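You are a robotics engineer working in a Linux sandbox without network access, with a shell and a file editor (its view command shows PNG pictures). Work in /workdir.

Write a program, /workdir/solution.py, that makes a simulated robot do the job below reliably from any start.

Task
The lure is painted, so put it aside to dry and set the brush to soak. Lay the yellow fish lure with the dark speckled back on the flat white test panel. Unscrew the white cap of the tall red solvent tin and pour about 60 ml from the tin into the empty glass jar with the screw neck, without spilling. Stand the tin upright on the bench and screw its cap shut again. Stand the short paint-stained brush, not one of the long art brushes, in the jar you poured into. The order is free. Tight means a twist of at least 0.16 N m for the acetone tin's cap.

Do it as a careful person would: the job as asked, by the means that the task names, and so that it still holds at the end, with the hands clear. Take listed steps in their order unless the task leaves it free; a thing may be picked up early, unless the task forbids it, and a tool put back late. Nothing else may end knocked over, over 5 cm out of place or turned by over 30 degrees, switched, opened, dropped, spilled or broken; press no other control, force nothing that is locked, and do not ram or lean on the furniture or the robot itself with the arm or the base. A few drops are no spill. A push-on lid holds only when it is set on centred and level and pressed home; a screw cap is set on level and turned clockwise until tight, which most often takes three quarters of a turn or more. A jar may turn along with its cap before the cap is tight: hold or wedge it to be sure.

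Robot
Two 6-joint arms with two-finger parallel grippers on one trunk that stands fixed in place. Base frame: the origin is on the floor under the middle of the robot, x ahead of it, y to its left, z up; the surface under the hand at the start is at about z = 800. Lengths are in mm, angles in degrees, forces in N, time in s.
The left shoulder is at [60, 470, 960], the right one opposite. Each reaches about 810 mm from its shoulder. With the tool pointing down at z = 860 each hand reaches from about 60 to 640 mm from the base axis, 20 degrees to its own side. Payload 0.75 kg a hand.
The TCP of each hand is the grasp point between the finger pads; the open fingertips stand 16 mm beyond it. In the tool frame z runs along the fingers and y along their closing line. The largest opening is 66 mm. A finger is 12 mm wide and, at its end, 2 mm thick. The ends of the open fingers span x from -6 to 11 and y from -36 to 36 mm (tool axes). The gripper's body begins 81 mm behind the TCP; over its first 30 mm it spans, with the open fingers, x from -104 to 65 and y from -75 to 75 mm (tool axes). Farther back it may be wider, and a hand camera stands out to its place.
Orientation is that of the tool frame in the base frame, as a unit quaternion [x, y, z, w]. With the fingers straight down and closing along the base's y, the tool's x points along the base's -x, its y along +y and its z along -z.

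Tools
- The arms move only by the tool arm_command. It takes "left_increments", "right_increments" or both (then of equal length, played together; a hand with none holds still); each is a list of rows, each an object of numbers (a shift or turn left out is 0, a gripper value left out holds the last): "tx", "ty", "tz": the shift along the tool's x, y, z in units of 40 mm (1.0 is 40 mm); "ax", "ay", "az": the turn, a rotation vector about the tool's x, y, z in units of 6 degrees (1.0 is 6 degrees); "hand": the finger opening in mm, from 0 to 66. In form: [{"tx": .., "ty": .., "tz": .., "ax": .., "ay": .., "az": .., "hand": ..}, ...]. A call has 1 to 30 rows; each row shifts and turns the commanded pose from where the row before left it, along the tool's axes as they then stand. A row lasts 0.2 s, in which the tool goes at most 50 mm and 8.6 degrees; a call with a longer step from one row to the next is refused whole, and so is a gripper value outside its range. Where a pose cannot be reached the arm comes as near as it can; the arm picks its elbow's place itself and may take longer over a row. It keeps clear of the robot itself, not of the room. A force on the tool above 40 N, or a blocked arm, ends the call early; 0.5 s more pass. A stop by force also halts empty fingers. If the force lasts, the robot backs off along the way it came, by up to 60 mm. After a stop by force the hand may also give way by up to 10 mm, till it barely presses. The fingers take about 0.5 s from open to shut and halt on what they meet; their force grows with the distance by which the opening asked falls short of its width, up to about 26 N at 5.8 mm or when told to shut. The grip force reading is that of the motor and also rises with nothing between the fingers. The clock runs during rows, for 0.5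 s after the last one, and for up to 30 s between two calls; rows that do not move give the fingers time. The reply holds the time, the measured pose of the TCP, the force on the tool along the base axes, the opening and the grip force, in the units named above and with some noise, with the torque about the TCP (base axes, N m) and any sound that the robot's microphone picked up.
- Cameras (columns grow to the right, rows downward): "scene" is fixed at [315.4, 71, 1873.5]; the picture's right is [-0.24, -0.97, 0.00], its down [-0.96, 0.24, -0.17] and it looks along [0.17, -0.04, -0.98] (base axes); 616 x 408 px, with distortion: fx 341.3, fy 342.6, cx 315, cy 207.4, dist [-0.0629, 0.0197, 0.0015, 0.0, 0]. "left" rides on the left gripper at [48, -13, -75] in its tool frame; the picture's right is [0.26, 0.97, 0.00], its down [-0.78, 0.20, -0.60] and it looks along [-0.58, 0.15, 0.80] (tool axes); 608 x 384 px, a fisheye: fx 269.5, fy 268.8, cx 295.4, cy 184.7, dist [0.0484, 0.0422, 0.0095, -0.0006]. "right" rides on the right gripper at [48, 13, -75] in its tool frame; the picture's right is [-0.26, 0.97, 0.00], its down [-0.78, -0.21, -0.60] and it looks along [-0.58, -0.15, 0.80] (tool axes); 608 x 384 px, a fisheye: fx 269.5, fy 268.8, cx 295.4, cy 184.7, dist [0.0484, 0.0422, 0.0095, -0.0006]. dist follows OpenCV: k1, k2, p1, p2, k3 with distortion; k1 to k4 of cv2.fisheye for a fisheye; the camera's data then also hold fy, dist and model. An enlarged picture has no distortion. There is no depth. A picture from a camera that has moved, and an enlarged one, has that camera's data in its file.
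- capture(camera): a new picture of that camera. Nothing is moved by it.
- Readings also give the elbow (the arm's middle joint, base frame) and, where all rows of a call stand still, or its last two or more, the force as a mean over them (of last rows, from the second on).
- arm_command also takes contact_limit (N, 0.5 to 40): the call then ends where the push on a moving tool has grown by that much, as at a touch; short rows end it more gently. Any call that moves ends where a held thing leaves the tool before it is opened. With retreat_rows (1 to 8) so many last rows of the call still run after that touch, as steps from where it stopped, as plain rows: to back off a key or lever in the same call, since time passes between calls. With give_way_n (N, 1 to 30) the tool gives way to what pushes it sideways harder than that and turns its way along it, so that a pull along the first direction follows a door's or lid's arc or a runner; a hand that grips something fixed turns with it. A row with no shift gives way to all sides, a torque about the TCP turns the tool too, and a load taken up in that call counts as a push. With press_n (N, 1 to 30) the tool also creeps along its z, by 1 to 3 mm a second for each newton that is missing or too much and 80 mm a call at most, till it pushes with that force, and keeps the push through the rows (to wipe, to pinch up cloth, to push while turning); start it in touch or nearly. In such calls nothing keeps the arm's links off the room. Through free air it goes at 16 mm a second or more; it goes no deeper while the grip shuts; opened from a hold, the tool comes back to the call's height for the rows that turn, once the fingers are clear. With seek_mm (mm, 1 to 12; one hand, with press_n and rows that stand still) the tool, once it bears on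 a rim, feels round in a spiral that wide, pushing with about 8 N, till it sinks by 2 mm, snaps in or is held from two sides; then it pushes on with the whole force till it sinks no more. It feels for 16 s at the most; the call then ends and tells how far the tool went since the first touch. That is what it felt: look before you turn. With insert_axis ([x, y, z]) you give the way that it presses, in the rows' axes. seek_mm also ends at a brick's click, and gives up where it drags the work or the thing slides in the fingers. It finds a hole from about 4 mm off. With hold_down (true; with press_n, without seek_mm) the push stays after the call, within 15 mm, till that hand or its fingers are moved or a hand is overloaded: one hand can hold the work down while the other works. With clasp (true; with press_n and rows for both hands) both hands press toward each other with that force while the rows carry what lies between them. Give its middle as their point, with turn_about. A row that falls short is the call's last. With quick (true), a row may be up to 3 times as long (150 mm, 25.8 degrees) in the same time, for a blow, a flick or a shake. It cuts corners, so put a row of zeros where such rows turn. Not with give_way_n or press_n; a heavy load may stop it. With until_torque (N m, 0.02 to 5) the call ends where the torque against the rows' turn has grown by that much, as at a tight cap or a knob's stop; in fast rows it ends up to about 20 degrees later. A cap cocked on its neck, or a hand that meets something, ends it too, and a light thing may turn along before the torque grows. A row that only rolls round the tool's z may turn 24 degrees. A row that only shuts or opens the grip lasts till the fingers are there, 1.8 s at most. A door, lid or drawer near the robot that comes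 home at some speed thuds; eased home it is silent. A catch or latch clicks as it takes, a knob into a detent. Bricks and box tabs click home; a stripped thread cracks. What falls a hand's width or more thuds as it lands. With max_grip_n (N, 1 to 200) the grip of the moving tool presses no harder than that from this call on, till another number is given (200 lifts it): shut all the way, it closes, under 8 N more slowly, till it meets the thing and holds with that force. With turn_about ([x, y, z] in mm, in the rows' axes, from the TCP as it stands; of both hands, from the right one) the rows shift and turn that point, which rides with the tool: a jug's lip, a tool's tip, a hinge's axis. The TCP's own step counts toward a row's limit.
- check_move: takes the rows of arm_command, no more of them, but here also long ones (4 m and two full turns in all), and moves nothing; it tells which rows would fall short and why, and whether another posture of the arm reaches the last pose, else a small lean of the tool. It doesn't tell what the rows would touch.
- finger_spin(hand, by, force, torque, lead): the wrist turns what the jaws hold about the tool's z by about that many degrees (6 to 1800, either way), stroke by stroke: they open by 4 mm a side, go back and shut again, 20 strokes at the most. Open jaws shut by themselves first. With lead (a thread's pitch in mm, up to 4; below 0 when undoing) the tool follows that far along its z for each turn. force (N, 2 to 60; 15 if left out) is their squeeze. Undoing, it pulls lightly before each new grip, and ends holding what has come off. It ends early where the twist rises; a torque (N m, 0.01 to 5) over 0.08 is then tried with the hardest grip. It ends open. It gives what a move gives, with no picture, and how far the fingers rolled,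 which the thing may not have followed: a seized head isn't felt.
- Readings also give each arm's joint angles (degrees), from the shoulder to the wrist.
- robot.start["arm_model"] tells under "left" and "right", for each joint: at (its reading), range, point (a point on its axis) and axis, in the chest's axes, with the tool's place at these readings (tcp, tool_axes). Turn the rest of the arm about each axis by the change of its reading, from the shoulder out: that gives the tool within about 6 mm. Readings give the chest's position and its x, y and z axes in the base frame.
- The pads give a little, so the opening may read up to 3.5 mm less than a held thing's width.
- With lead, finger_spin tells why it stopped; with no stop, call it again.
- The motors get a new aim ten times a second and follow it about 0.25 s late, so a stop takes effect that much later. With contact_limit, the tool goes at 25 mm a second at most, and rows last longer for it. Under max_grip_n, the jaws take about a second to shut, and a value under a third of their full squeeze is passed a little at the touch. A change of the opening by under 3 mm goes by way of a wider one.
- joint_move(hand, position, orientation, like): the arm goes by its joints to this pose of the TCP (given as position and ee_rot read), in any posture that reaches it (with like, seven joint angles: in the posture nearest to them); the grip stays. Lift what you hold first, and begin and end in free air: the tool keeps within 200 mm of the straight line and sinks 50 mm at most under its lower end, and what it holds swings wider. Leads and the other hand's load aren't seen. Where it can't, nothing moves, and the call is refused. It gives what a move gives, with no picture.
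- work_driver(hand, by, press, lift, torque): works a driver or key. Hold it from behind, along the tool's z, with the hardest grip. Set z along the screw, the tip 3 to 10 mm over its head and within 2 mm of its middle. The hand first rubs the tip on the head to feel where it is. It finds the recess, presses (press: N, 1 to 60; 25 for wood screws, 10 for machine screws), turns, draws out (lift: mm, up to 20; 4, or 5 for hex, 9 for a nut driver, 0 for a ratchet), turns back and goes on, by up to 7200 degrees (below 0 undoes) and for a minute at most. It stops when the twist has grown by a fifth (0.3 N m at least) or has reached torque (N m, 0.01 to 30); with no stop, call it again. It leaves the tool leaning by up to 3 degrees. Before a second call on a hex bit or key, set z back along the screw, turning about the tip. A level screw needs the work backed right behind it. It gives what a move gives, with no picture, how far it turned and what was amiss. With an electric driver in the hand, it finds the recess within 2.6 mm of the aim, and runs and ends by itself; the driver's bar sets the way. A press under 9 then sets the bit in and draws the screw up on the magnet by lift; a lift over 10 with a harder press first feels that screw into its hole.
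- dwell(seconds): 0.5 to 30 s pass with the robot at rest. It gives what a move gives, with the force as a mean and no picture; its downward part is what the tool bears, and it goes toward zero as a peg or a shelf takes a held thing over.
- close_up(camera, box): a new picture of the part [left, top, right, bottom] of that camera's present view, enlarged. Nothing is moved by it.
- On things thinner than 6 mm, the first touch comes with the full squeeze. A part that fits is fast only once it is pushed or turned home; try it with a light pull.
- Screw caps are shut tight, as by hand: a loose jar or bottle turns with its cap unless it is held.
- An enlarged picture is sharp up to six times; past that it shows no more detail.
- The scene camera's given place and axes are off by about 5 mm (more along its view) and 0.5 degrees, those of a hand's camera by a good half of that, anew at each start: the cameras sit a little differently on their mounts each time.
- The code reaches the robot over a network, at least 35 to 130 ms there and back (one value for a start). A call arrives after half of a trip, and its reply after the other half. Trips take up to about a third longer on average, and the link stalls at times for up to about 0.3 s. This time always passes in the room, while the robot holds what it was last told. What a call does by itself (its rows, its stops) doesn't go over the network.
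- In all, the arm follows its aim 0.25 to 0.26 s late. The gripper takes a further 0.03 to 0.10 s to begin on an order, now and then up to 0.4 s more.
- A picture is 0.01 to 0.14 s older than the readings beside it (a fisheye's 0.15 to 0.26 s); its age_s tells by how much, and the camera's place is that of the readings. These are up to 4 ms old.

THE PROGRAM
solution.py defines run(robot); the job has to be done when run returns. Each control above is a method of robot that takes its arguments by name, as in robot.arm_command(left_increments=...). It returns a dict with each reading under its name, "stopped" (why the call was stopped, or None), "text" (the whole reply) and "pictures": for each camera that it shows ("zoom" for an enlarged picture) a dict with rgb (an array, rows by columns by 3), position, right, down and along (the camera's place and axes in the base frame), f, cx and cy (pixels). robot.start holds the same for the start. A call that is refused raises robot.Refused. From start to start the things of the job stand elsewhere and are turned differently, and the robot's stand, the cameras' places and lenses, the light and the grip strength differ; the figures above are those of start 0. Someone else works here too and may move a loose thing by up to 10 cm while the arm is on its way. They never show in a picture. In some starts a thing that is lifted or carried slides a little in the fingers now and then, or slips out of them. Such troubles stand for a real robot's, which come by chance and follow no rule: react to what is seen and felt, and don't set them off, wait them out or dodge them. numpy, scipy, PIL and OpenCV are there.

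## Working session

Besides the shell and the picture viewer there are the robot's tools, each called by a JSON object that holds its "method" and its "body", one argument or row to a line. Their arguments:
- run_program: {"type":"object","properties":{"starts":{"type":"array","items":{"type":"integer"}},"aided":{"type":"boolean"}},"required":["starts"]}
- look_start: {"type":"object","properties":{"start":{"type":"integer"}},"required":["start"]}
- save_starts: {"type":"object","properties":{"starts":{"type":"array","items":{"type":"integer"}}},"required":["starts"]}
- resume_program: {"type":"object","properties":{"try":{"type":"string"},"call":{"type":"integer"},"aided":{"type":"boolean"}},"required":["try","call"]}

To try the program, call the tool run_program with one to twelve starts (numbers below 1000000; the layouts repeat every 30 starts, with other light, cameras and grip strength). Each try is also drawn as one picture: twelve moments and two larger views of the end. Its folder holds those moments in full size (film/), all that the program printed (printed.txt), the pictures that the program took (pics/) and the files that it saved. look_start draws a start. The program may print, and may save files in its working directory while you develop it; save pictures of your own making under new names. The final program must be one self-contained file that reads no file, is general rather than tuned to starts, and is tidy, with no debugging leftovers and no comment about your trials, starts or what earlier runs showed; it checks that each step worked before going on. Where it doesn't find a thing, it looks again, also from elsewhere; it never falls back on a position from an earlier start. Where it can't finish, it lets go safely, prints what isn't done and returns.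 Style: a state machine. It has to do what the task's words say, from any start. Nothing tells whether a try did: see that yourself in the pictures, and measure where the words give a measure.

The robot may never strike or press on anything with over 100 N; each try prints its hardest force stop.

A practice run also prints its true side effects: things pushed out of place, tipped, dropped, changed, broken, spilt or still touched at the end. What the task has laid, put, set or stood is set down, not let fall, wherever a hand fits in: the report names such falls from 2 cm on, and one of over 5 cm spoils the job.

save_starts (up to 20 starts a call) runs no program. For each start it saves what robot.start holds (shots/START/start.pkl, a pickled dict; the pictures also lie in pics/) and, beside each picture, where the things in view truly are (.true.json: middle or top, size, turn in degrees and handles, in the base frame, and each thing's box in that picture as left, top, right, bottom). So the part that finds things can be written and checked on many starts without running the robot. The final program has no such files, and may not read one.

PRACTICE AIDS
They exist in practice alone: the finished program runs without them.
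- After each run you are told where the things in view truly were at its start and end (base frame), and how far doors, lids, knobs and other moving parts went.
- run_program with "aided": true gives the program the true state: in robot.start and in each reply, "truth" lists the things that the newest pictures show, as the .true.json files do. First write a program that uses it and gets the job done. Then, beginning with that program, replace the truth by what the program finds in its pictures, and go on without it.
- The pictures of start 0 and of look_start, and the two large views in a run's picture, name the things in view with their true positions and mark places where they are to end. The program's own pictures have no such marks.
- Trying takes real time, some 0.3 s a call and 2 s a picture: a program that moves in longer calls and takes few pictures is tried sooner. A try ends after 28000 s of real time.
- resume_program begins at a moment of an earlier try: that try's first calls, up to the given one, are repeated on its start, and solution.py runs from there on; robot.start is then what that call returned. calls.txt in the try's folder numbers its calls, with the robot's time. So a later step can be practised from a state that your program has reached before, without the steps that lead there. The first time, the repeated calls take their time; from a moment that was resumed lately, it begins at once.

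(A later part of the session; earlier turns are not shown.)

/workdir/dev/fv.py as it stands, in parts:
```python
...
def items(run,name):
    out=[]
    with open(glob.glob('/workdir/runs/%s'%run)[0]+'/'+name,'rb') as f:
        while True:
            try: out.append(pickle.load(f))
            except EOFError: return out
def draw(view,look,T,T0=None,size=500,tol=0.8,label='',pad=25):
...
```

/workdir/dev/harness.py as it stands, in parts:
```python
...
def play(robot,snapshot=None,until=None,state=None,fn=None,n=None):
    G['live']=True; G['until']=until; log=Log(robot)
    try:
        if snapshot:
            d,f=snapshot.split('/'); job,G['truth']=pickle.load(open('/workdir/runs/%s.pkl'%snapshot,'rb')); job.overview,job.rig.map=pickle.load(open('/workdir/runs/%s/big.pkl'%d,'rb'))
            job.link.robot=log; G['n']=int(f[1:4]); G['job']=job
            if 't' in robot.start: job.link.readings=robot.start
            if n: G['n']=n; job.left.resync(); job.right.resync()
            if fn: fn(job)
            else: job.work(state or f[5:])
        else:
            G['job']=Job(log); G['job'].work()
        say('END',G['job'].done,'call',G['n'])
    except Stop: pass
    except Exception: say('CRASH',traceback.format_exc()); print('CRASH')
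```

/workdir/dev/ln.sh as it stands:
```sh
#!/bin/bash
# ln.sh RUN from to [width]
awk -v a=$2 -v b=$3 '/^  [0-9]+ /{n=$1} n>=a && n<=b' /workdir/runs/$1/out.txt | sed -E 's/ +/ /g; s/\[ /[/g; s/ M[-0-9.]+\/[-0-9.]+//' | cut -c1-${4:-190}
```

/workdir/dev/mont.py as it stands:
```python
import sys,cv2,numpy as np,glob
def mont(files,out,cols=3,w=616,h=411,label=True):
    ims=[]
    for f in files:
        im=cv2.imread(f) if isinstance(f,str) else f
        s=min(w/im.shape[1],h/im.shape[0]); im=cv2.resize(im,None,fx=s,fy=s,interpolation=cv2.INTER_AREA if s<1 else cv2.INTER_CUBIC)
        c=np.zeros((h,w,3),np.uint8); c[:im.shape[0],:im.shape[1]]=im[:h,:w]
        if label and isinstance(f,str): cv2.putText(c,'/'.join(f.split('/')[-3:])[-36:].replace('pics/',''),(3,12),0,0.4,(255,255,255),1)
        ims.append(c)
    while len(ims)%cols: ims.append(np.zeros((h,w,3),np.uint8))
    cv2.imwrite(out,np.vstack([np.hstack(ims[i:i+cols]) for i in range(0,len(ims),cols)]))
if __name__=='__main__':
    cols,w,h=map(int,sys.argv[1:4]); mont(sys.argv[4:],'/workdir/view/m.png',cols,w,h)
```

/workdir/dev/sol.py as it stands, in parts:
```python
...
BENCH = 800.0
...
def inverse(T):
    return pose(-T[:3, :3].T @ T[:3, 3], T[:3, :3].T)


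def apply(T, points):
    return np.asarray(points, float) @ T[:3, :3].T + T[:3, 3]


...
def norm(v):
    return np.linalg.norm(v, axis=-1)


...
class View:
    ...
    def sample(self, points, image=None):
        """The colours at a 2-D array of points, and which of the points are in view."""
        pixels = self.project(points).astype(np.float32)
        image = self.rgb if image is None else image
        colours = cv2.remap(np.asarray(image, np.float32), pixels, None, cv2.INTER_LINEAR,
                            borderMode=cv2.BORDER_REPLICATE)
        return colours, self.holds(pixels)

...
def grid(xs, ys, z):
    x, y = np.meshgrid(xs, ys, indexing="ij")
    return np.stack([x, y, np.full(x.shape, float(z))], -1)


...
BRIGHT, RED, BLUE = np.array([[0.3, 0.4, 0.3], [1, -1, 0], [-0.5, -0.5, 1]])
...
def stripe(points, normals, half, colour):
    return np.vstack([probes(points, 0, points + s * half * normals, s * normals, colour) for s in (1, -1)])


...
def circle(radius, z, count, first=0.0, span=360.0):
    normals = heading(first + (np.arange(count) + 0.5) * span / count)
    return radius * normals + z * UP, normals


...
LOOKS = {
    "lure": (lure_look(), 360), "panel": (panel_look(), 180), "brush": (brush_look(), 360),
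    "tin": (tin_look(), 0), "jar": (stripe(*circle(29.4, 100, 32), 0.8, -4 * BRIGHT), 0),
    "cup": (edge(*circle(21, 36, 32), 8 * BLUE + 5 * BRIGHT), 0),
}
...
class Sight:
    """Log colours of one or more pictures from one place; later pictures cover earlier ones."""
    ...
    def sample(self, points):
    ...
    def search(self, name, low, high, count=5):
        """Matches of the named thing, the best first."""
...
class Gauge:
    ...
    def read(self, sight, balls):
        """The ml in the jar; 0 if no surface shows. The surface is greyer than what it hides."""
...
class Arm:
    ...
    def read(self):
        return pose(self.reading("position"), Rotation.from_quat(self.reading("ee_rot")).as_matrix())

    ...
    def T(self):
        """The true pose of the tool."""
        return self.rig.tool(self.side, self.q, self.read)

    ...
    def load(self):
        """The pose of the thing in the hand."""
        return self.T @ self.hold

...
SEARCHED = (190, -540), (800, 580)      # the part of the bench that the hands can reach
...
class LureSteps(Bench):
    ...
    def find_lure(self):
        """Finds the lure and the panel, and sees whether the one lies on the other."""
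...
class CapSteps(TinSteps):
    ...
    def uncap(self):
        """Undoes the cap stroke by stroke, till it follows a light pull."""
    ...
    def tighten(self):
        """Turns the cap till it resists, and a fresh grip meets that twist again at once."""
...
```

View /workdir/view/m.png

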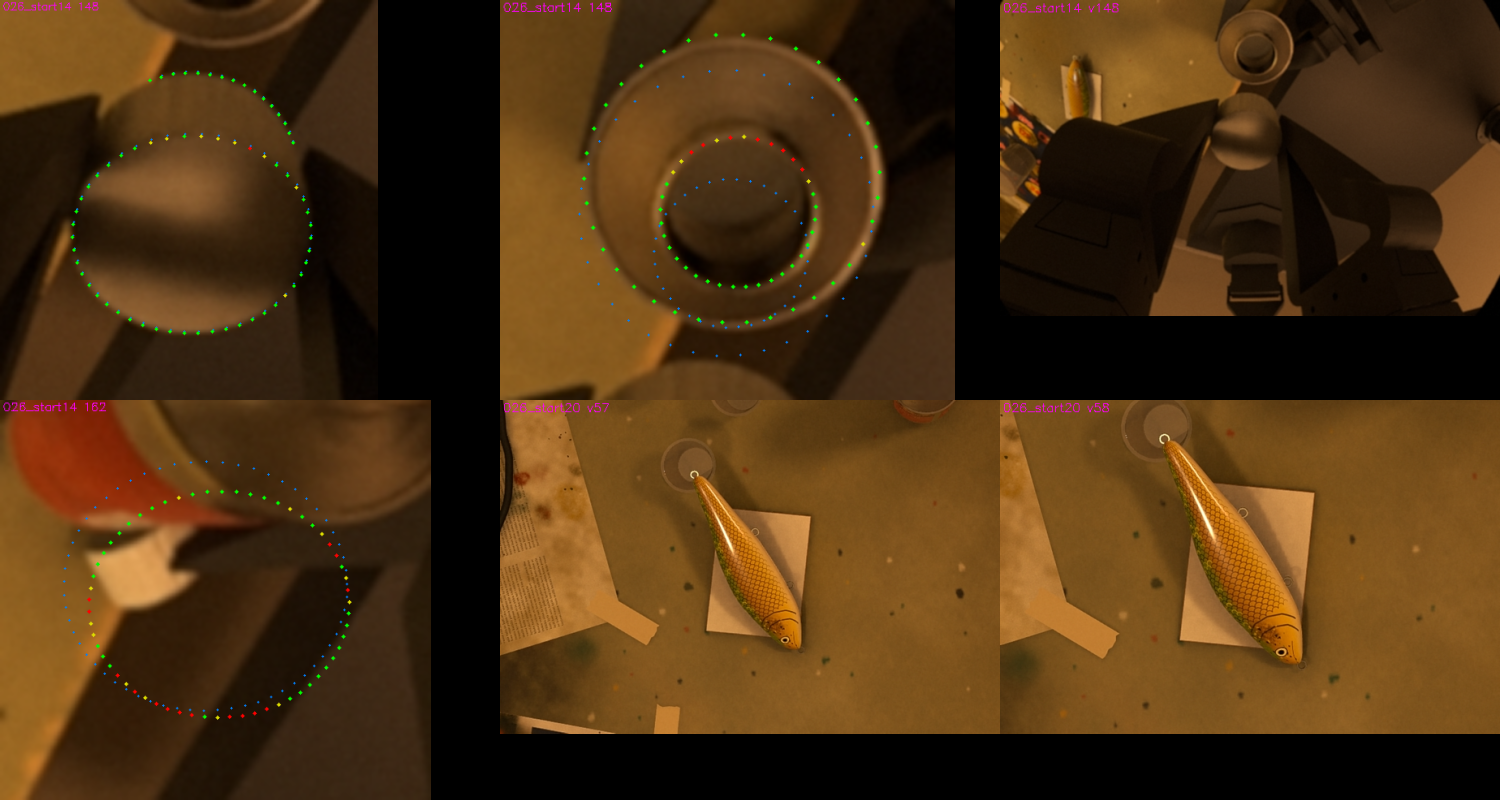

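```bash
cd /workdir && cat > dev/t15.py <<'E'
import sys,glob,re,pickle; sys.path.insert(0,'/workdir/dev')
from fv import *
np.set_printoptions(precision=1,suppress=True,linewidth=200)
for pat in sys.argv[1:]:
  for d in sorted(glob.glob('/workdir/runs/%s_start*'%pat)):
    s=open(d+'/out.txt').read(); T={}; on=False; o=[]; neck=None
    for l in s.split('\n'):
        for m in re.finditer(r' (tin|cap)\[([-\d,]+)\]',l): T[m[1]]=np.array(m[2].split(','),int)
        if l.startswith('STATE'): on='seat_cap' in l or (on and 'tighten' in l)
        if on and re.match(r'  \d+ \d+ ',l):
            w=l.split()[2]; c,t=T['cap'],T['tin']
            tag={'sink/nudge':'n','settle/nudge':'n','seat_cap/move':'P','seat_cap':'S','tighten/roll':'R'}.get(w)
            if tag: o.append('%s(%d,%d,%d t%d)'%(tag,c[0]-t[0],c[1]-t[1],c[2]-900,c[4])+('T%d'%t[4] if t[4] else ''))
            if tag=='R': on=False
    print(d[14:],' '.join(o))
E
python3 dev/t15.py 021 026; grep -h 'search cup' runs/026_start*/out.txt | awk 'NR%2==0' | cut -c1-70; python3 - <<'E'
import sys,glob,pickle; sys.path.insert(0,'/workdir/dev')
from fv import *
for d in sorted(glob.glob('/workdir/runs/026_start*')):
    job,_=pickle.load(open(sorted(glob.glob(d+'/s*find_lure.pkl'))[0],'rb'))
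    L=items(d.split('/')[-1],'log.pkl')
    cups={tuple(t['centre'][:2]) for n,k,r,i in L[:40] for t in r.get('truth',[]) if 'cup' in t['name']}
    print(d[-7:],sorted(cups),[T[:2,3].round().tolist() for n,T in job.things.items() if 'cup' in n])
E
```

```text
021_start0 n(-1,-1,84 t1) P(-1,-3,81 t2) S(0,0,71 t0) R(0,0,69 t1)
021_start1 n(-2,2,82 t1) P(0,0,71 t1) R(0,1,69 t1)
021_start10 n(-1,-4,87 t1)T2 P(0,-4,73 t9)T2 R(0,-3,72 t6)T2
021_start11 n(1,0,85 t0) P(1,0,71 t0) R(0,-1,69 t0)
021_start12 n(0,-3,89 t0) n(1,0,83 t0) P(0,0,71 t0) R(1,0,69 t0)T1
021_start2 n(0,-1,89 t1) n(-1,0,86 t0) P(0,0,70 t0) R(0,1,69 t0)
021_start3 n(-2,1,82 t0) P(0,0,71 t1) R(0,0,68 t0)
021_start4 n(-1,-1,83 t0) P(0,0,70 t0) R(-1,0,69 t1)
021_start6 n(-1,-1,84 t0) n(-1,1,82 t0) P(0,1,70 t0) R(0,0,69 t0)
021_start7 n(-1,-1,83 t0) P(-1,-2,81 t2) S(0,0,71 t0) R(-1,-1,69 t1)T1
021_start8 n(-1,-2,84 t0) n(-1,2,83 t0) P(1,0,71 t0) R(0,0,69 t0)
021_start9 n(0,-1,87 t0) n(-1,-1,83 t0) P(-1,-1,81 t2) S(1,0,71 t0) R(-1,2,69 t1)T1
026_start13 n(-1,-1,84 t2) P(-1,-2,81 t1)T1 S(0,-2,74 t17) P(-1,-2,102 t17)T1 n(-1,3,85 t20) n(-1,3,85 t20) P(-3,7,81 t2) S(-2,2,74 t17)T1 P(-3,4,102 t16)T1 n(-1,1,84 t12)T1 P(0,-2,74 t15) R(-1,0,72 t6)
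026_start14 n(2,-4,90 t0)T1 P(2,-6,81 t7)T1 S(3,-11,76 t35)T1 R(-21,-2,73 t42)T9
026_start15 n(-1,-3,87 t1)T1 n(-2,-2,84 t1)T1 P(-1,-2,81 t1)T1 S(-1,-1,71 t1)T1 R(-1,-1,69 t1)T1
026_start16 n(1,-3,83 t1)T1 n(-1,-2,80 t1)T1 P(0,-1,71 t1)T1 R(0,-1,69 t0)
026_start18 n(-3,-3,87 t0)T2 P(-2,-4,82 t2)T2 S(1,-5,75 t27)T1 R(1,-5,76 t27)T1
026_start19 n(-2,-1,82 t0)T1 P(0,-1,71 t1)T1 R(-1,-1,69 t1)T1
026_start20 n(5,3,89 t1)T4 n(4,5,85 t0)T4 P(1,2,71 t2)T2 R(1,0,69 t1)T1
026_start21 n(0,-1,85 t1) P(0,0,71 t0) R(0,0,69 t0)
026_start22 n(0,-3,89 t0) n(0,-2,85 t0) P(0,-1,71 t0) R(0,0,69 t0)
026_start23 n(-2,0,84 t1) P(-2,-1,81 t1)T1 S(0,-1,73 t12) R(-1,0,73 t10)
026_start24 n(-1,-1,86 t1) P(0,-3,81 t2) S(5,-5,76 t28)T1 R(-1,-1,77 t31)T4
026_start25 n(-1,-3,86 t0) n(-1,-1,82 t1) P(0,-1,70 t0) R(0,1,69 t1)
    search cup ['0.75', '0.64', '0.60', '0.52'] [762.8 296.2] 0 err 
    search cup ['0.71', '0.71', '0.65', '0.63'] [593.1  94.1] 0 err 
    search cup ['1.00', '1.00', '0.95', '0.95'] [533.7  10.4] 0 err 
    search cup ['0.68', '0.57', '0.56', '0.53'] [600.1  -8.1] 0 err 
    search cup ['0.79', '0.56', '0.55', '0.54'] [565.   55.9] 0 err 
    search cup ['0.73', '0.66', '0.63', '0.61'] [680.2 354.9] 0 err 
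    search cup ['0.88', '0.77', '0.71', '0.53'] [600.6  -8.3] 0 err 
    search cup ['0.97', '0.91', '0.89', '0.82'] [578.9 -30.3] 0 err 
    search cup ['0.69', '0.61', '0.58', '0.46'] [595.6  -7.2] 0 err 
    search cup ['0.67', '0.64', '0.62', '0.60'] [557.9 -45.7] 0 err 
    search cup ['0.75', '0.68', '0.68', '0.66'] [554.8 -42. ] 0 err 
    search cup ['0.83', '0.78', '0.78', '0.55'] [531.    6.7] 0 err 
start13 [(535.0, -35.0), (580.0, 20.0), (600.0, -60.0)] [[763.0, 296.0], [205.0, 20.0], [678.0, 359.0], [593.0, 273.0]]
start14 [(535.0, 115.0), (580.0, 170.0), (600.0, 90.0)] [[593.0, 94.0], [775.0, 520.0], [528.0, 118.0], [572.0, 174.0], [678.0, 463.0]]
start15 [(535.0, 15.0), (580.0, 70.0), (600.0, -10.0)] [[534.0, 10.0], [534.0, 10.0], [599.0, -15.0], [599.0, -15.0], [579.0, 65.0], [579.0, 65.0]]
start16 [(535.0, 15.0), (580.0, 70.0), (600.0, -10.0)] [[600.0, -8.0], [535.0, 17.0], [793.0, 419.0], [580.0, 72.0]]
start18 [(535.0, 115.0), (580.0, 170.0), (600.0, 90.0)] [[565.0, 56.0], [536.0, 122.0], [758.0, 456.0], [676.0, 523.0], [602.0, 98.0], [248.0, 274.0]]
start19 [(535.0, -35.0), (580.0, 20.0), (600.0, -60.0)] [[680.0, 355.0], [529.0, -41.0], [594.0, -67.0], [575.0, 13.0], [789.0, 288.0], [770.0, 296.0]]
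start20 [(535.0, 15.0), (580.0, 70.0), (600.0, -10.0)] [[601.0, -8.0], [555.0, -32.0], [535.0, 17.0], [751.0, 361.0]]
start21 [(535.0, -85.0), (580.0, -30.0), (600.0, -110.0)] [[579.0, -30.0], [599.0, -111.0], [441.0, -85.0], [534.0, -86.0]]
start22 [(535.0, 15.0), (580.0, 70.0), (600.0, -10.0)] [[596.0, -7.0], [530.0, 17.0], [575.0, 73.0], [538.0, 19.0]]
start23 [(535.0, 15.0), (580.0, 70.0), (600.0, -10.0)] [[558.0, -46.0], [530.0, 18.0], [596.0, -6.0], [667.0, 411.0], [575.0, 74.0], [751.0, 348.0]]
start24 [(535.0, 15.0), (580.0, 70.0), (600.0, -10.0)] [[555.0, -42.0], [569.0, 75.0], [525.0, 20.0], [590.0, -4.0], [749.0, 351.0], [765.0, 341.0]]
start25 [(535.0, 15.0), (580.0, 70.0), (600.0, -10.0)] [[531.0, 7.0], [596.0, -19.0], [556.0, -47.0], [793.0, 408.0]]
```

```bash
cd /workdir && cat > dev/t16.py <<'E'
import sys,glob,re,pickle; sys.path.insert(0,'/workdir/dev')
from fv import *
np.set_printoptions(precision=1,suppress=True,linewidth=200)
ims=[]
for pat in sys.argv[1:]:
  for d in sorted(glob.glob('/workdir/runs/%s_start*'%pat)):
    run=d.split('/')[-1]
    F=[f for f in items(run,'fits.pkl') if f['who'].endswith('seat_cap')][:2]
    v=[v for v in items(run,'views.pkl') if v['n']==F[0]['n']][0]
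    job,_=pickle.load(open(sorted(glob.glob(d+'/s*tighten.pkl'))[0],'rb')); arm=job.left
    L={i:r for n,k,r,i in items(run,'log.pkl') if 't' in r}
    n0=max(i for i in L if i<F[0]['n']); job.link.readings=L[n0]; W=arm.T@inverse(v['arms']['left']['T'])
    mouth=apply(inverse(v['arms']['left']['T'])@F[0]['m'].T,[0,0,-19]); neck=apply(W@F[1]['m'].T,[0,0,172])
    prior=apply(v['arms']['left']['hold'],[0,0,-19])
    o=[]
    for l in open(d+'/out.txt'):
        m=re.match(r'  (\d+) \d+ (\S+)',l)
        if m and int(m[1])>n0:
            tag={'sink/nudge':'n','settle/nudge':'n','seat_cap/move':'P','seat_cap':'S','tighten/roll':'R'}.get(m[2])
            if tag:
                job.link.readings=L[int(m[1])]; e=arm.T[:3,:3].T@(apply(arm.T,mouth)-neck)
                if tag=='n': o=[]
                o.append('%s%s'%(tag,e))
            if tag in('R','S'): break
    print(run[4:],'m',mouth,'dm',mouth-prior,'z%.0f'%neck[2],' '.join(o))
    ims.append(draw(F[1]['view'],F[1]['look'],F[1]['m'].T,label=run,pad=12))
mont(ims,'/workdir/view/m.png',4,380,330)
E
python3 dev/t16.py 026 | sed -E 's/ +/ /g; s/\[ /[/g'
```

```text
start13 m [0.4 -0.8 18.5] dm [-0. -0.3 3.2] z967 n[1.2 1.5 -6.5] P[2.6 -0.2 -4.2] S[1.1 0.5 4.8]
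start14 m [-0.8 -0.3 18.8] dm [-0.1 -0. -0.3] z974 n[1.3 1. -6.7] P[2.7 0.5 3.6] S[6.3 0.2 9.1]
start15 m [0.5 0.8 19.9] dm [1.1 -0.3 3.1] z972 n[0.8 0.3 -4. ] P[1.4 -0.6 -1.5] S[0.8 -1.7 9.4]
start16 m [-0.8 1.7 18.3] dm [-0.8 0.9 0.7] z968 n[-0.4 0.4 -3.6] P[0.2 -0.6 5.2] R[-0.1 5. 7.5]
start18 m [-0.2 -0.6 20.4] dm [-0.6 -0.3 3.3] z972 n[0.1 -0. -7.1] P[2.7 -1.4 -1.3] S[4.9 -5.9 7. ]
start19 m [-0.1 1. 17.7] dm [-1.1 0.4 1. ] z966 n[0.2 1.6 -5.7] P[1.4 -0.9 5.6] R[-1.4 1.8 7.7]
start20 m [-0.6 0.3 22.5] dm [-0.3 -0.4 5.4] z973 n[-0.8 -0.7 -4.1] P[0.5 2.1 9.8] R[-2. -2.8 12. ]
start21 m [1.9 -0.1 21.8] dm [2.5 -0.5 4.4] z970 n[1.3 -0.4 -6.8] P[1.1 -0.5 7.4] R[3.1 -0.1 9.4]
start22 m [-0.3 -0.5 17.1] dm [-0.4 -0.3 1.2] z971 n[1.5 0.5 -4.7] P[0.4 -0.6 10.4] R[0.3 -0.3 12.3]
start23 m [1.7 0.2 20.5] dm [2.3 0.3 1.7] z971 n[-0. 1.6 -5.6] P[2.5 0.3 -2. ] S[2. -0.5 7. ]
start24 m [-0.7 1. 21.4] dm [0.7 0. 4.1] z971 n[-0.3 0.4 -4.4] P[2.4 -0.2 1.2] S[6.7 -4.8 8. ]
start25 m [0.5 -0.7 17. ] dm [0.6 -0.3 1.1] z967 n[0.3 0.1 -4.6] P[0. -1.2 6.9] R[1.8 -0.9 8.6]
```

View /workdir/view/m.png

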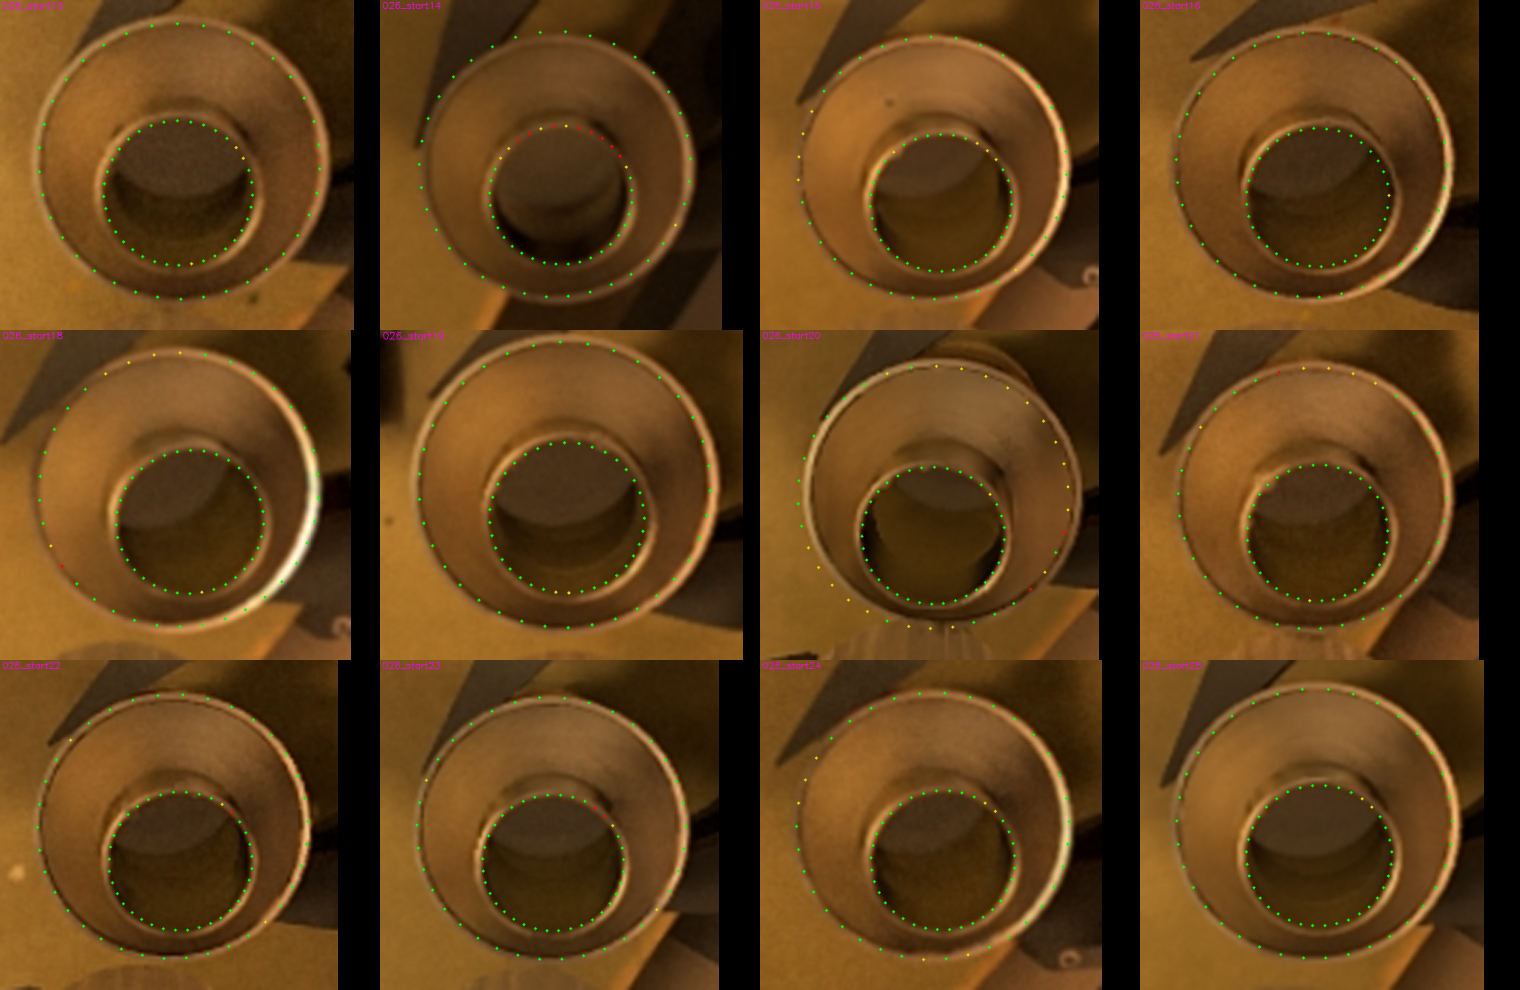

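```bash
cd /workdir
for r in "46 50" "91 97" "141 150" "176 181"; do dev/ln.sh 026_start18 $r 200 | grep -v -e fit -e look -e GAUGE| sed 's/q\[[^]]*\]//'; done; dev/ln.sh 026_start14 47 52 200| sed 's/q\[[^]]*\]//';  grep -o ' tin\[[^ ]*' runs/026_start20/out.txt | sed -n '1,12p;38,60p' | tr -d '\n'
```

```text
 46 90 pick_lure/move l p[379.1 355.4 817.6] e0.7  w66.0 F10/8 
 47 92 pick_lure/clasp/grip l p[379.2 356.4 817.6] e1.0  w39.0 F14/11 lure[367,346,810,-151,3] 
 48 93 pick_lure/move l p[378.7 358. 884.4] e3.5  w39.0 F11/-10 lure[366,347,876,-151,3]e[3,-4,-1] 
STATE lay_lure call 48 t 93.3 cpu 22
 49 97 lay_lure/go l p[643.4 307.6 888.6] e3.0  w39.0 F25/-1 lure[654,287,883,-42,3]e[-1,-8,2] 
 50 99 sink/move l p[643.9 306.2 842.1] e2.0  w39.0 F8/5 lure[655,286,836,-42,3]e[-1,-8,2] 
 91 170 uncap/roll l p[294.8 217.7 983.1] e1.9  w29.5 F6/-5 tin[296,214,886,18,0]e[0,-3,0] cap[296,215,972,-125,0]e[1,-2,-4] 
 92 172 uncap/roll l p[295.7 217.3 984. ] e1.4  w29.5 F8/-8 tin[295,215,886,18,1]e[0,-2,0] cap[294,215,973,-42,0]e[-2,-2,-3] 
 93 174 uncap/move l p[294.5 217.6 996.4] e2.1  w29.5 F10/-10 tin[295,215,886,18,0]e[0,-2,0] cap[293,215,985,-43,1]e[-2,-2,-4] 
 94 175 uncap/move l p[292.5 217.6 1035.1] e2.4  w29.5 F9/-9 cap[291,215,1023,-43,1]e[-2,-2,-4] 
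STATE pour call 94 t 175.1 cpu 24
 95 179 park/go l p[230.5 561.1 1111. ] e1.4  w29.5 F13/7 tin[296,215,886,18,0]e[0,-2,0] cap[234,555,1099,31,0]e[3,-7,-4] 
 96 close_up cap[233,555,1099,32,0]e[2,-7,-4]
 search jar ['0.79', '0.00', '0.00', '0.00'] [507.9 -176.4] 0 err [5.9 4.6]
 97 185 pour/carry r p[460.1 -89.1 916.5] e2.8  w46.2 F17/-11 tin[448,-97,918,-18,1]e[-7,-4,0] 
 141 238 stand_tin/move r p[467.2 -102.3 917.8] e0.7  w46.0 F4/4 tin[456,-112,918,10,69]e[-4,-4,0] 
 142 242 stand_tin/move r p[458. -88.8 914.4] e0.6  w45.5 F14/7 tin[442,-99,913,-19,2]e[-9,-5,-2] cap[506,17,900,142,66]e[0,-10,1] 
 143 248 park/go l p[230.4 561.3 1111.5] e2.0  w29.2 F13/7 tin[443,-98,914,-19,2]e[-8,-6,-1] cap[236,554,1097,121,0]e[6,-8,-7] 
 144 252 ground_tin/carry r p[320.8 89.1 903.3] e3.0  w45.5 F15/6 tin[314,75,901,14,3]e[-3,-6,-3] cap[235,554,1097,121,0]e[6,-7,-6] 
 145 253 ground_tin/nudge r p[322.9 88.5 895. ] e1.8  w45.5 F14/7 tin[316,75,893,13,3]e[-3,-6,-3] 
 146 254 touch/move r p[323.4 88. 892. ] e1.6  w45.5 F14/7 tin[316,74,890,13,3]e[-4,-6,-3] cap[234,554,1096,121,0]e[5,-7,-7] 
 147 255 touch/move r p[323.4 87.8 888.8] e1.4  w45.5 F14/7 tin[316,74,887,13,3]e[-4,-6,-2] 
 148 256 touch/move r p[323.8 88.7 888.9] e4.6  w45.5 F16/8 tin[317,75,887,13,3]e[-3,-6,-2] 
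 149 256 touch/move r p[324. 88.8 888.8] e7.5  w45.5 F16/10 
STATE seat_cap call 149 t 256.5 cpu 30
 150 263 seat_cap/go l p[313.1 102.1 1026.5] e1.6  w29.2 F19/-7 tin[317,76,887,13,2]e[-4,-5,-2] cap[311,99,1013,-46,0]e[-3,-3,-6] 
 176 308 settle/nudge l p[326.7 72.4 976.7] e1.7  w49.8 F4/3 
 177 310 grip_cap/clasp/grip l p[326.3 72.3 976. ] e2.4  w28.5 F10/7 cap[323,74,975,-98,9] 
 178 310 grip_cap/ease l p[325.7 72.5 974.5] e1.5  w28.5 F9/0 cap[323,74,974,-98,10]e[-2,2,6] 
 179 318 tighten/roll l p[327.9 77. 973.4] e5.6  w28.5 F13/12 tin[327,71,887,11,4]e[-4,-6,-2] cap[329,67,973,85,5]e[1,-11,6] 
 180 323 tighten/roll l p[326.7 71.7 972.8] e1.0  w28.5 F6/5 tin[321,74,886,12,1]e[-4,-6,-2] cap[321,72,972,-70,5]e[-6,1,5] 
 181 324 release/ease l p[327.1 71.6 972.9] e0.9  w28.5 F5/2 
 47 94 pick_lure/clasp/grip l p[456.3 222.2 818. ] e1.1  w39.2 F8/7 lure[449,221,810,-177,2] 
 48 96 pick_lure/move l p[456.4 223.2 885.8] e2.5  w39.2 F9/-9 lure[449,223,877,-177,2]e[5,-2,-1] 
STATE lay_lure call 48 t 95.7 cpu 27
 49 102 lay_lure/go l p[454.5 307.1 889.8] e16.8  w39.2 F13/-4 lure[476,315,881,51,2]e[12,0,-1] 
 50 104 lay_lure/go l p[451.5 323.4 890.3] e1.7  w39.2 F16/-4 lure[462,337,881,98,2]e[10,1,-1] 
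 51 106 sink/move l p[452. 323.6 842.4] e0.7  w39.2 F5/4 lure[462,337,834,99,2]e[10,1,0] 
 52 107 sink/nudge l p[451.4 323.7 833.6] e0.7  w39.2 F6/5 lure[461,337,825,98,2]e[9,0,-1] 
 tin[387,40,886,11,0] tin[318,76,905,19,0]e[-1,-3,0] tin[318,75,894,19,0]e[-1,-4,0] tin[318,76,891,19,0]e[-1,-3,0] tin[318,76,887,19,0]e[-1,-4,0] tin[318,76,886,19,0]e[-1,-4,0] tin[319,77,886,19,0]e[-1,-4,0] tin[319,78,886,19,0]e[-1,-3,0] tin[320,79,886,19,0]e[-1,-3,0] tin[320,80,886,19,0]e[-1,-3,0] tin[321,79,886,18,0]e[-2,-4,0] tin[320,80,886,19,0]e[-1,-3,0] tin[319,78,890,20,5]e[0,-2,2] tin[319,78,888,20,5]e[-1,-3,2] tin[320,80,888,20,4]e[0,-2,2] tin[320,80,887,20,4]e[0,-2,2] tin[320,81,887,20,4]e[-1,-2,2] tin[320,81,887,20,2]e[-1,-2,3] tin[320,81,886,20,1]e[-1,-3,2] tin[319,82,886,20,0]e[-1,-2,2] tin[320,82,886,20,0]e[0,-2,2] tin[320,81,886,18,0]e[-1,-3,2]
```

```bash
cd /workdir && cat > dev/t17.py <<'E'
import sys,glob,pickle; sys.path.insert(0,'/workdir/dev')
from fv import *
D=[]
for d in sorted(glob.glob('/workdir/runs/026_start*'))+sorted(glob.glob('/workdir/runs/021_start*')):
    run=d.split('/')[-1]
    try: ov,_=pickle.load(open(d+'/big.pkl','rb'))
    except Exception as e:
        V=[v['view'] for v in items(run,'views.pkl') if 'survey' in v['who']][:9]; ov=Sight(*V)
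    L=items(run,'log.pkl')
    cups=sorted({tuple(t['centre'][:2]) for x in L[:40] for t in x[2].get('truth',[]) if 'cup' in t['name']})
    D.append((run,[l[0] for l in ov.layers],cups))
pickle.dump(D,open('runs/cups.pkl','wb'))
ims=[]
for run,V,cups in D[::2]:
    c=np.mean(cups,0); g=grid(c[0]+np.arange(-70,70,.4),c[1]+np.arange(-80,80,.4),BENCH+42)
    im=np.exp(Sight(*V).sample(g)[0])-8; im=im/np.median(im,(0,1))*110
    im=im.clip(0,255)[...,::-1].astype(np.uint8).copy(); cv2.putText(im,run,(3,14),0,.5,(255,0,255)); ims.append(im)
mont(ims,'view/m.png',4,380,330)
E
python3 dev/t17.py
```

```text
(no output)
```

View /workdir/view/m.png

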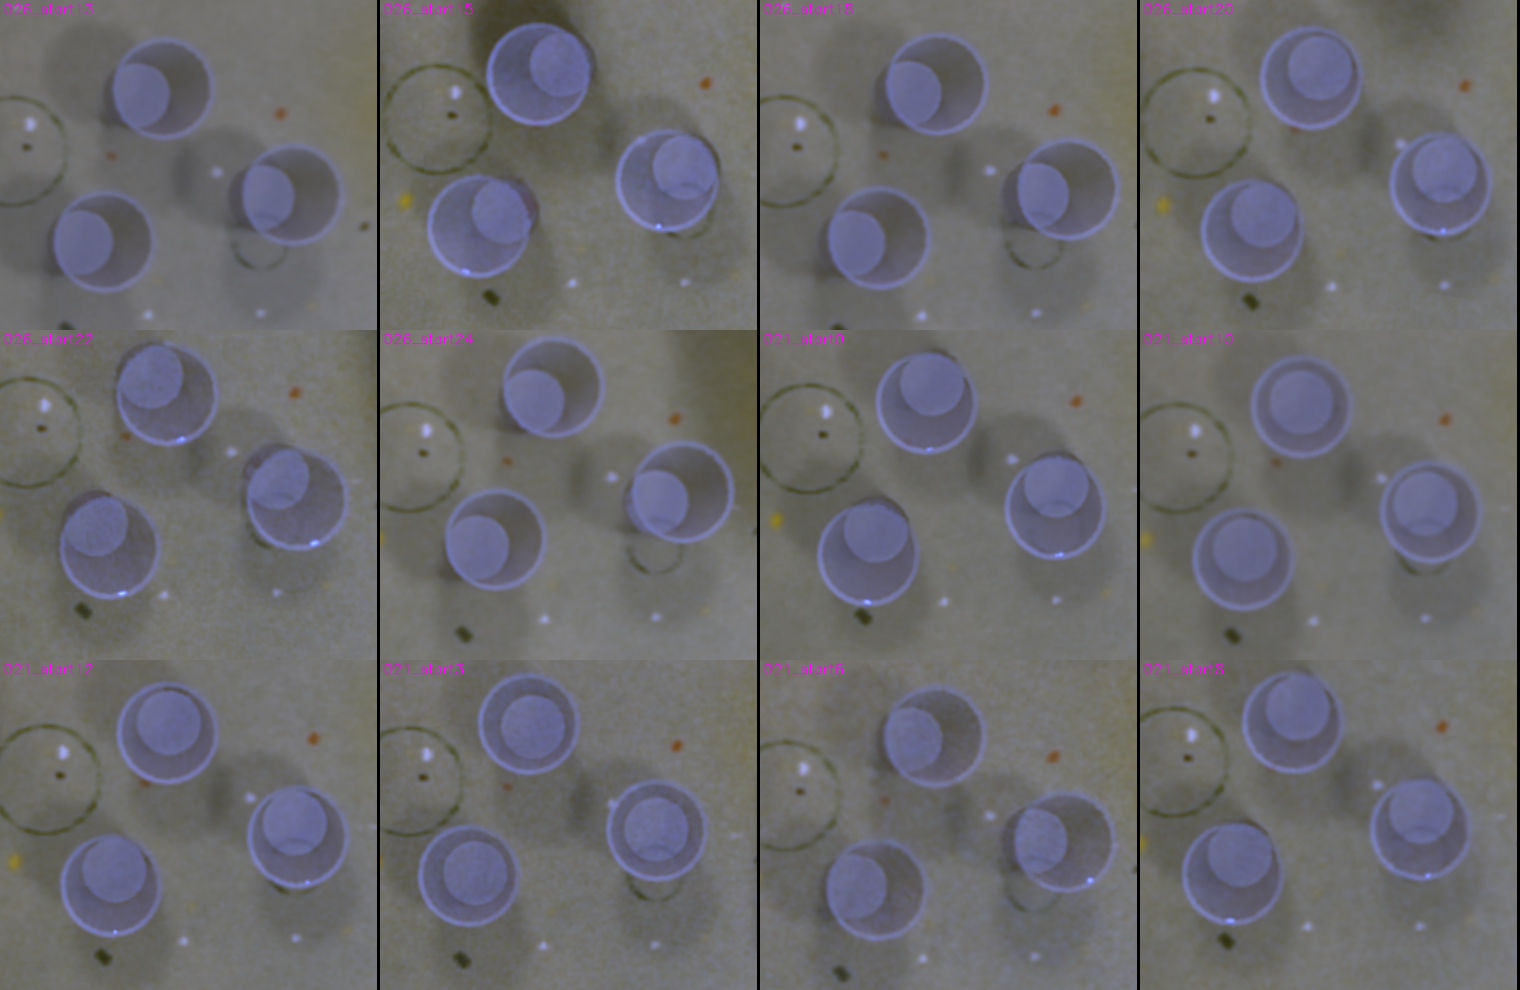

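```bash
cd /workdir && cat > dev/t18.py <<'E'
import sys,glob,pickle; sys.path.insert(0,'/workdir/dev')
from fv import *
import sol
sol.LOOKS['cup']=(stripe(*circle(20.7,42,32),1.2,12*BLUE),0)
for run,V,cups in pickle.load(open('runs/cups.pkl','rb')):
    ms=Sight(*V).search('cup',*SEARCHED,count=6)
    print(run,' '.join('%.2f%s'%(m.whole,'*' if norm(np.array(cups)-m.T[:2,3]).min()<15 else '') for m in ms))
E
python3 dev/t18.py; grep -h 'lay_lure/move' runs/026_start*/out.txt runs/021_start*/out.txt | awk 'NR%2==1' | grep -o ' e[0-9.]* \|F[0-9/-]*' | tr -d '\n'
```

```text
026_start13 1.00 0.74* 0.71* 0.66* 0.00 0.00
026_start14 1.00 0.80* 0.79* 0.77* 0.00 0.00
026_start15 1.00 0.72* 0.60* 0.57* 0.12 0.00
026_start16 1.00 0.84* 0.81* 0.75* 0.00 0.00
026_start18 1.00 0.80* 0.78* 0.75* 0.00 0.00
026_start19 1.00 0.71* 0.69* 0.69* 0.00 0.00
026_start20 1.00 0.74* 0.64* 0.51* 0.07 0.00
026_start21 1.00 0.75* 0.66* 0.65* 0.00 0.00
026_start22 1.00 0.69* 0.68* 0.68* 0.03 0.00
026_start23 1.00 0.69* 0.68* 0.67* 0.00 0.00
026_start24 1.00 0.78* 0.77* 0.73* 0.00 0.00
026_start25 1.00 0.86* 0.83* 0.77* 0.00 0.00
021_start0 1.00 0.63* 0.61* 0.54* 0.00 0.00
021_start1 1.00 0.81* 0.74* 0.72* 0.00 0.00
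021_start10 1.00 1.00 0.71* 0.65* 0.62* 0.00
021_start11 0.99 0.66* 0.57* 0.56* 0.00 0.00
021_start12 1.00 0.84* 0.72* 0.58* 0.05 0.02
021_start2 1.00 0.56* 0.55* 0.50* 0.00 0.00
021_start3 1.00 0.78* 0.78* 0.72* 0.00 0.00
021_start4 1.00 0.61* 0.59* 0.59* 0.06 0.04
021_start6 1.00 0.71* 0.69* 0.68* 0.00 0.00
021_start7 1.00 0.67* 0.64* 0.62* 0.00 0.00
021_start8 1.00 0.59* 0.58* 0.55* 0.00 0.00
021_start9 1.00 1.00 0.74* 0.65* 0.60* 0.00
 e1.7 F12/10 e1.8 F9/8 e2.2 F8/8 e1.7 F9/7 e0.8 F7/6 e1.6 F17/12 e11.1 F15/15 e1.0 F15/9 e2.7 F10/9 e1.8 F9/9 e2.3 F8/6 e3.1 F8/8 e1.8 F10/8 e1.5 F8/8 e2.0 F5/5 e2.1 F9/8 e1.7 F7/7 e1.3 F8/6 e2.7 F14/9 e1.4 F8/8 e0.9 F8/7 e1.0 F10/10 e1.9 F9/7 e2.0 F9/6
```

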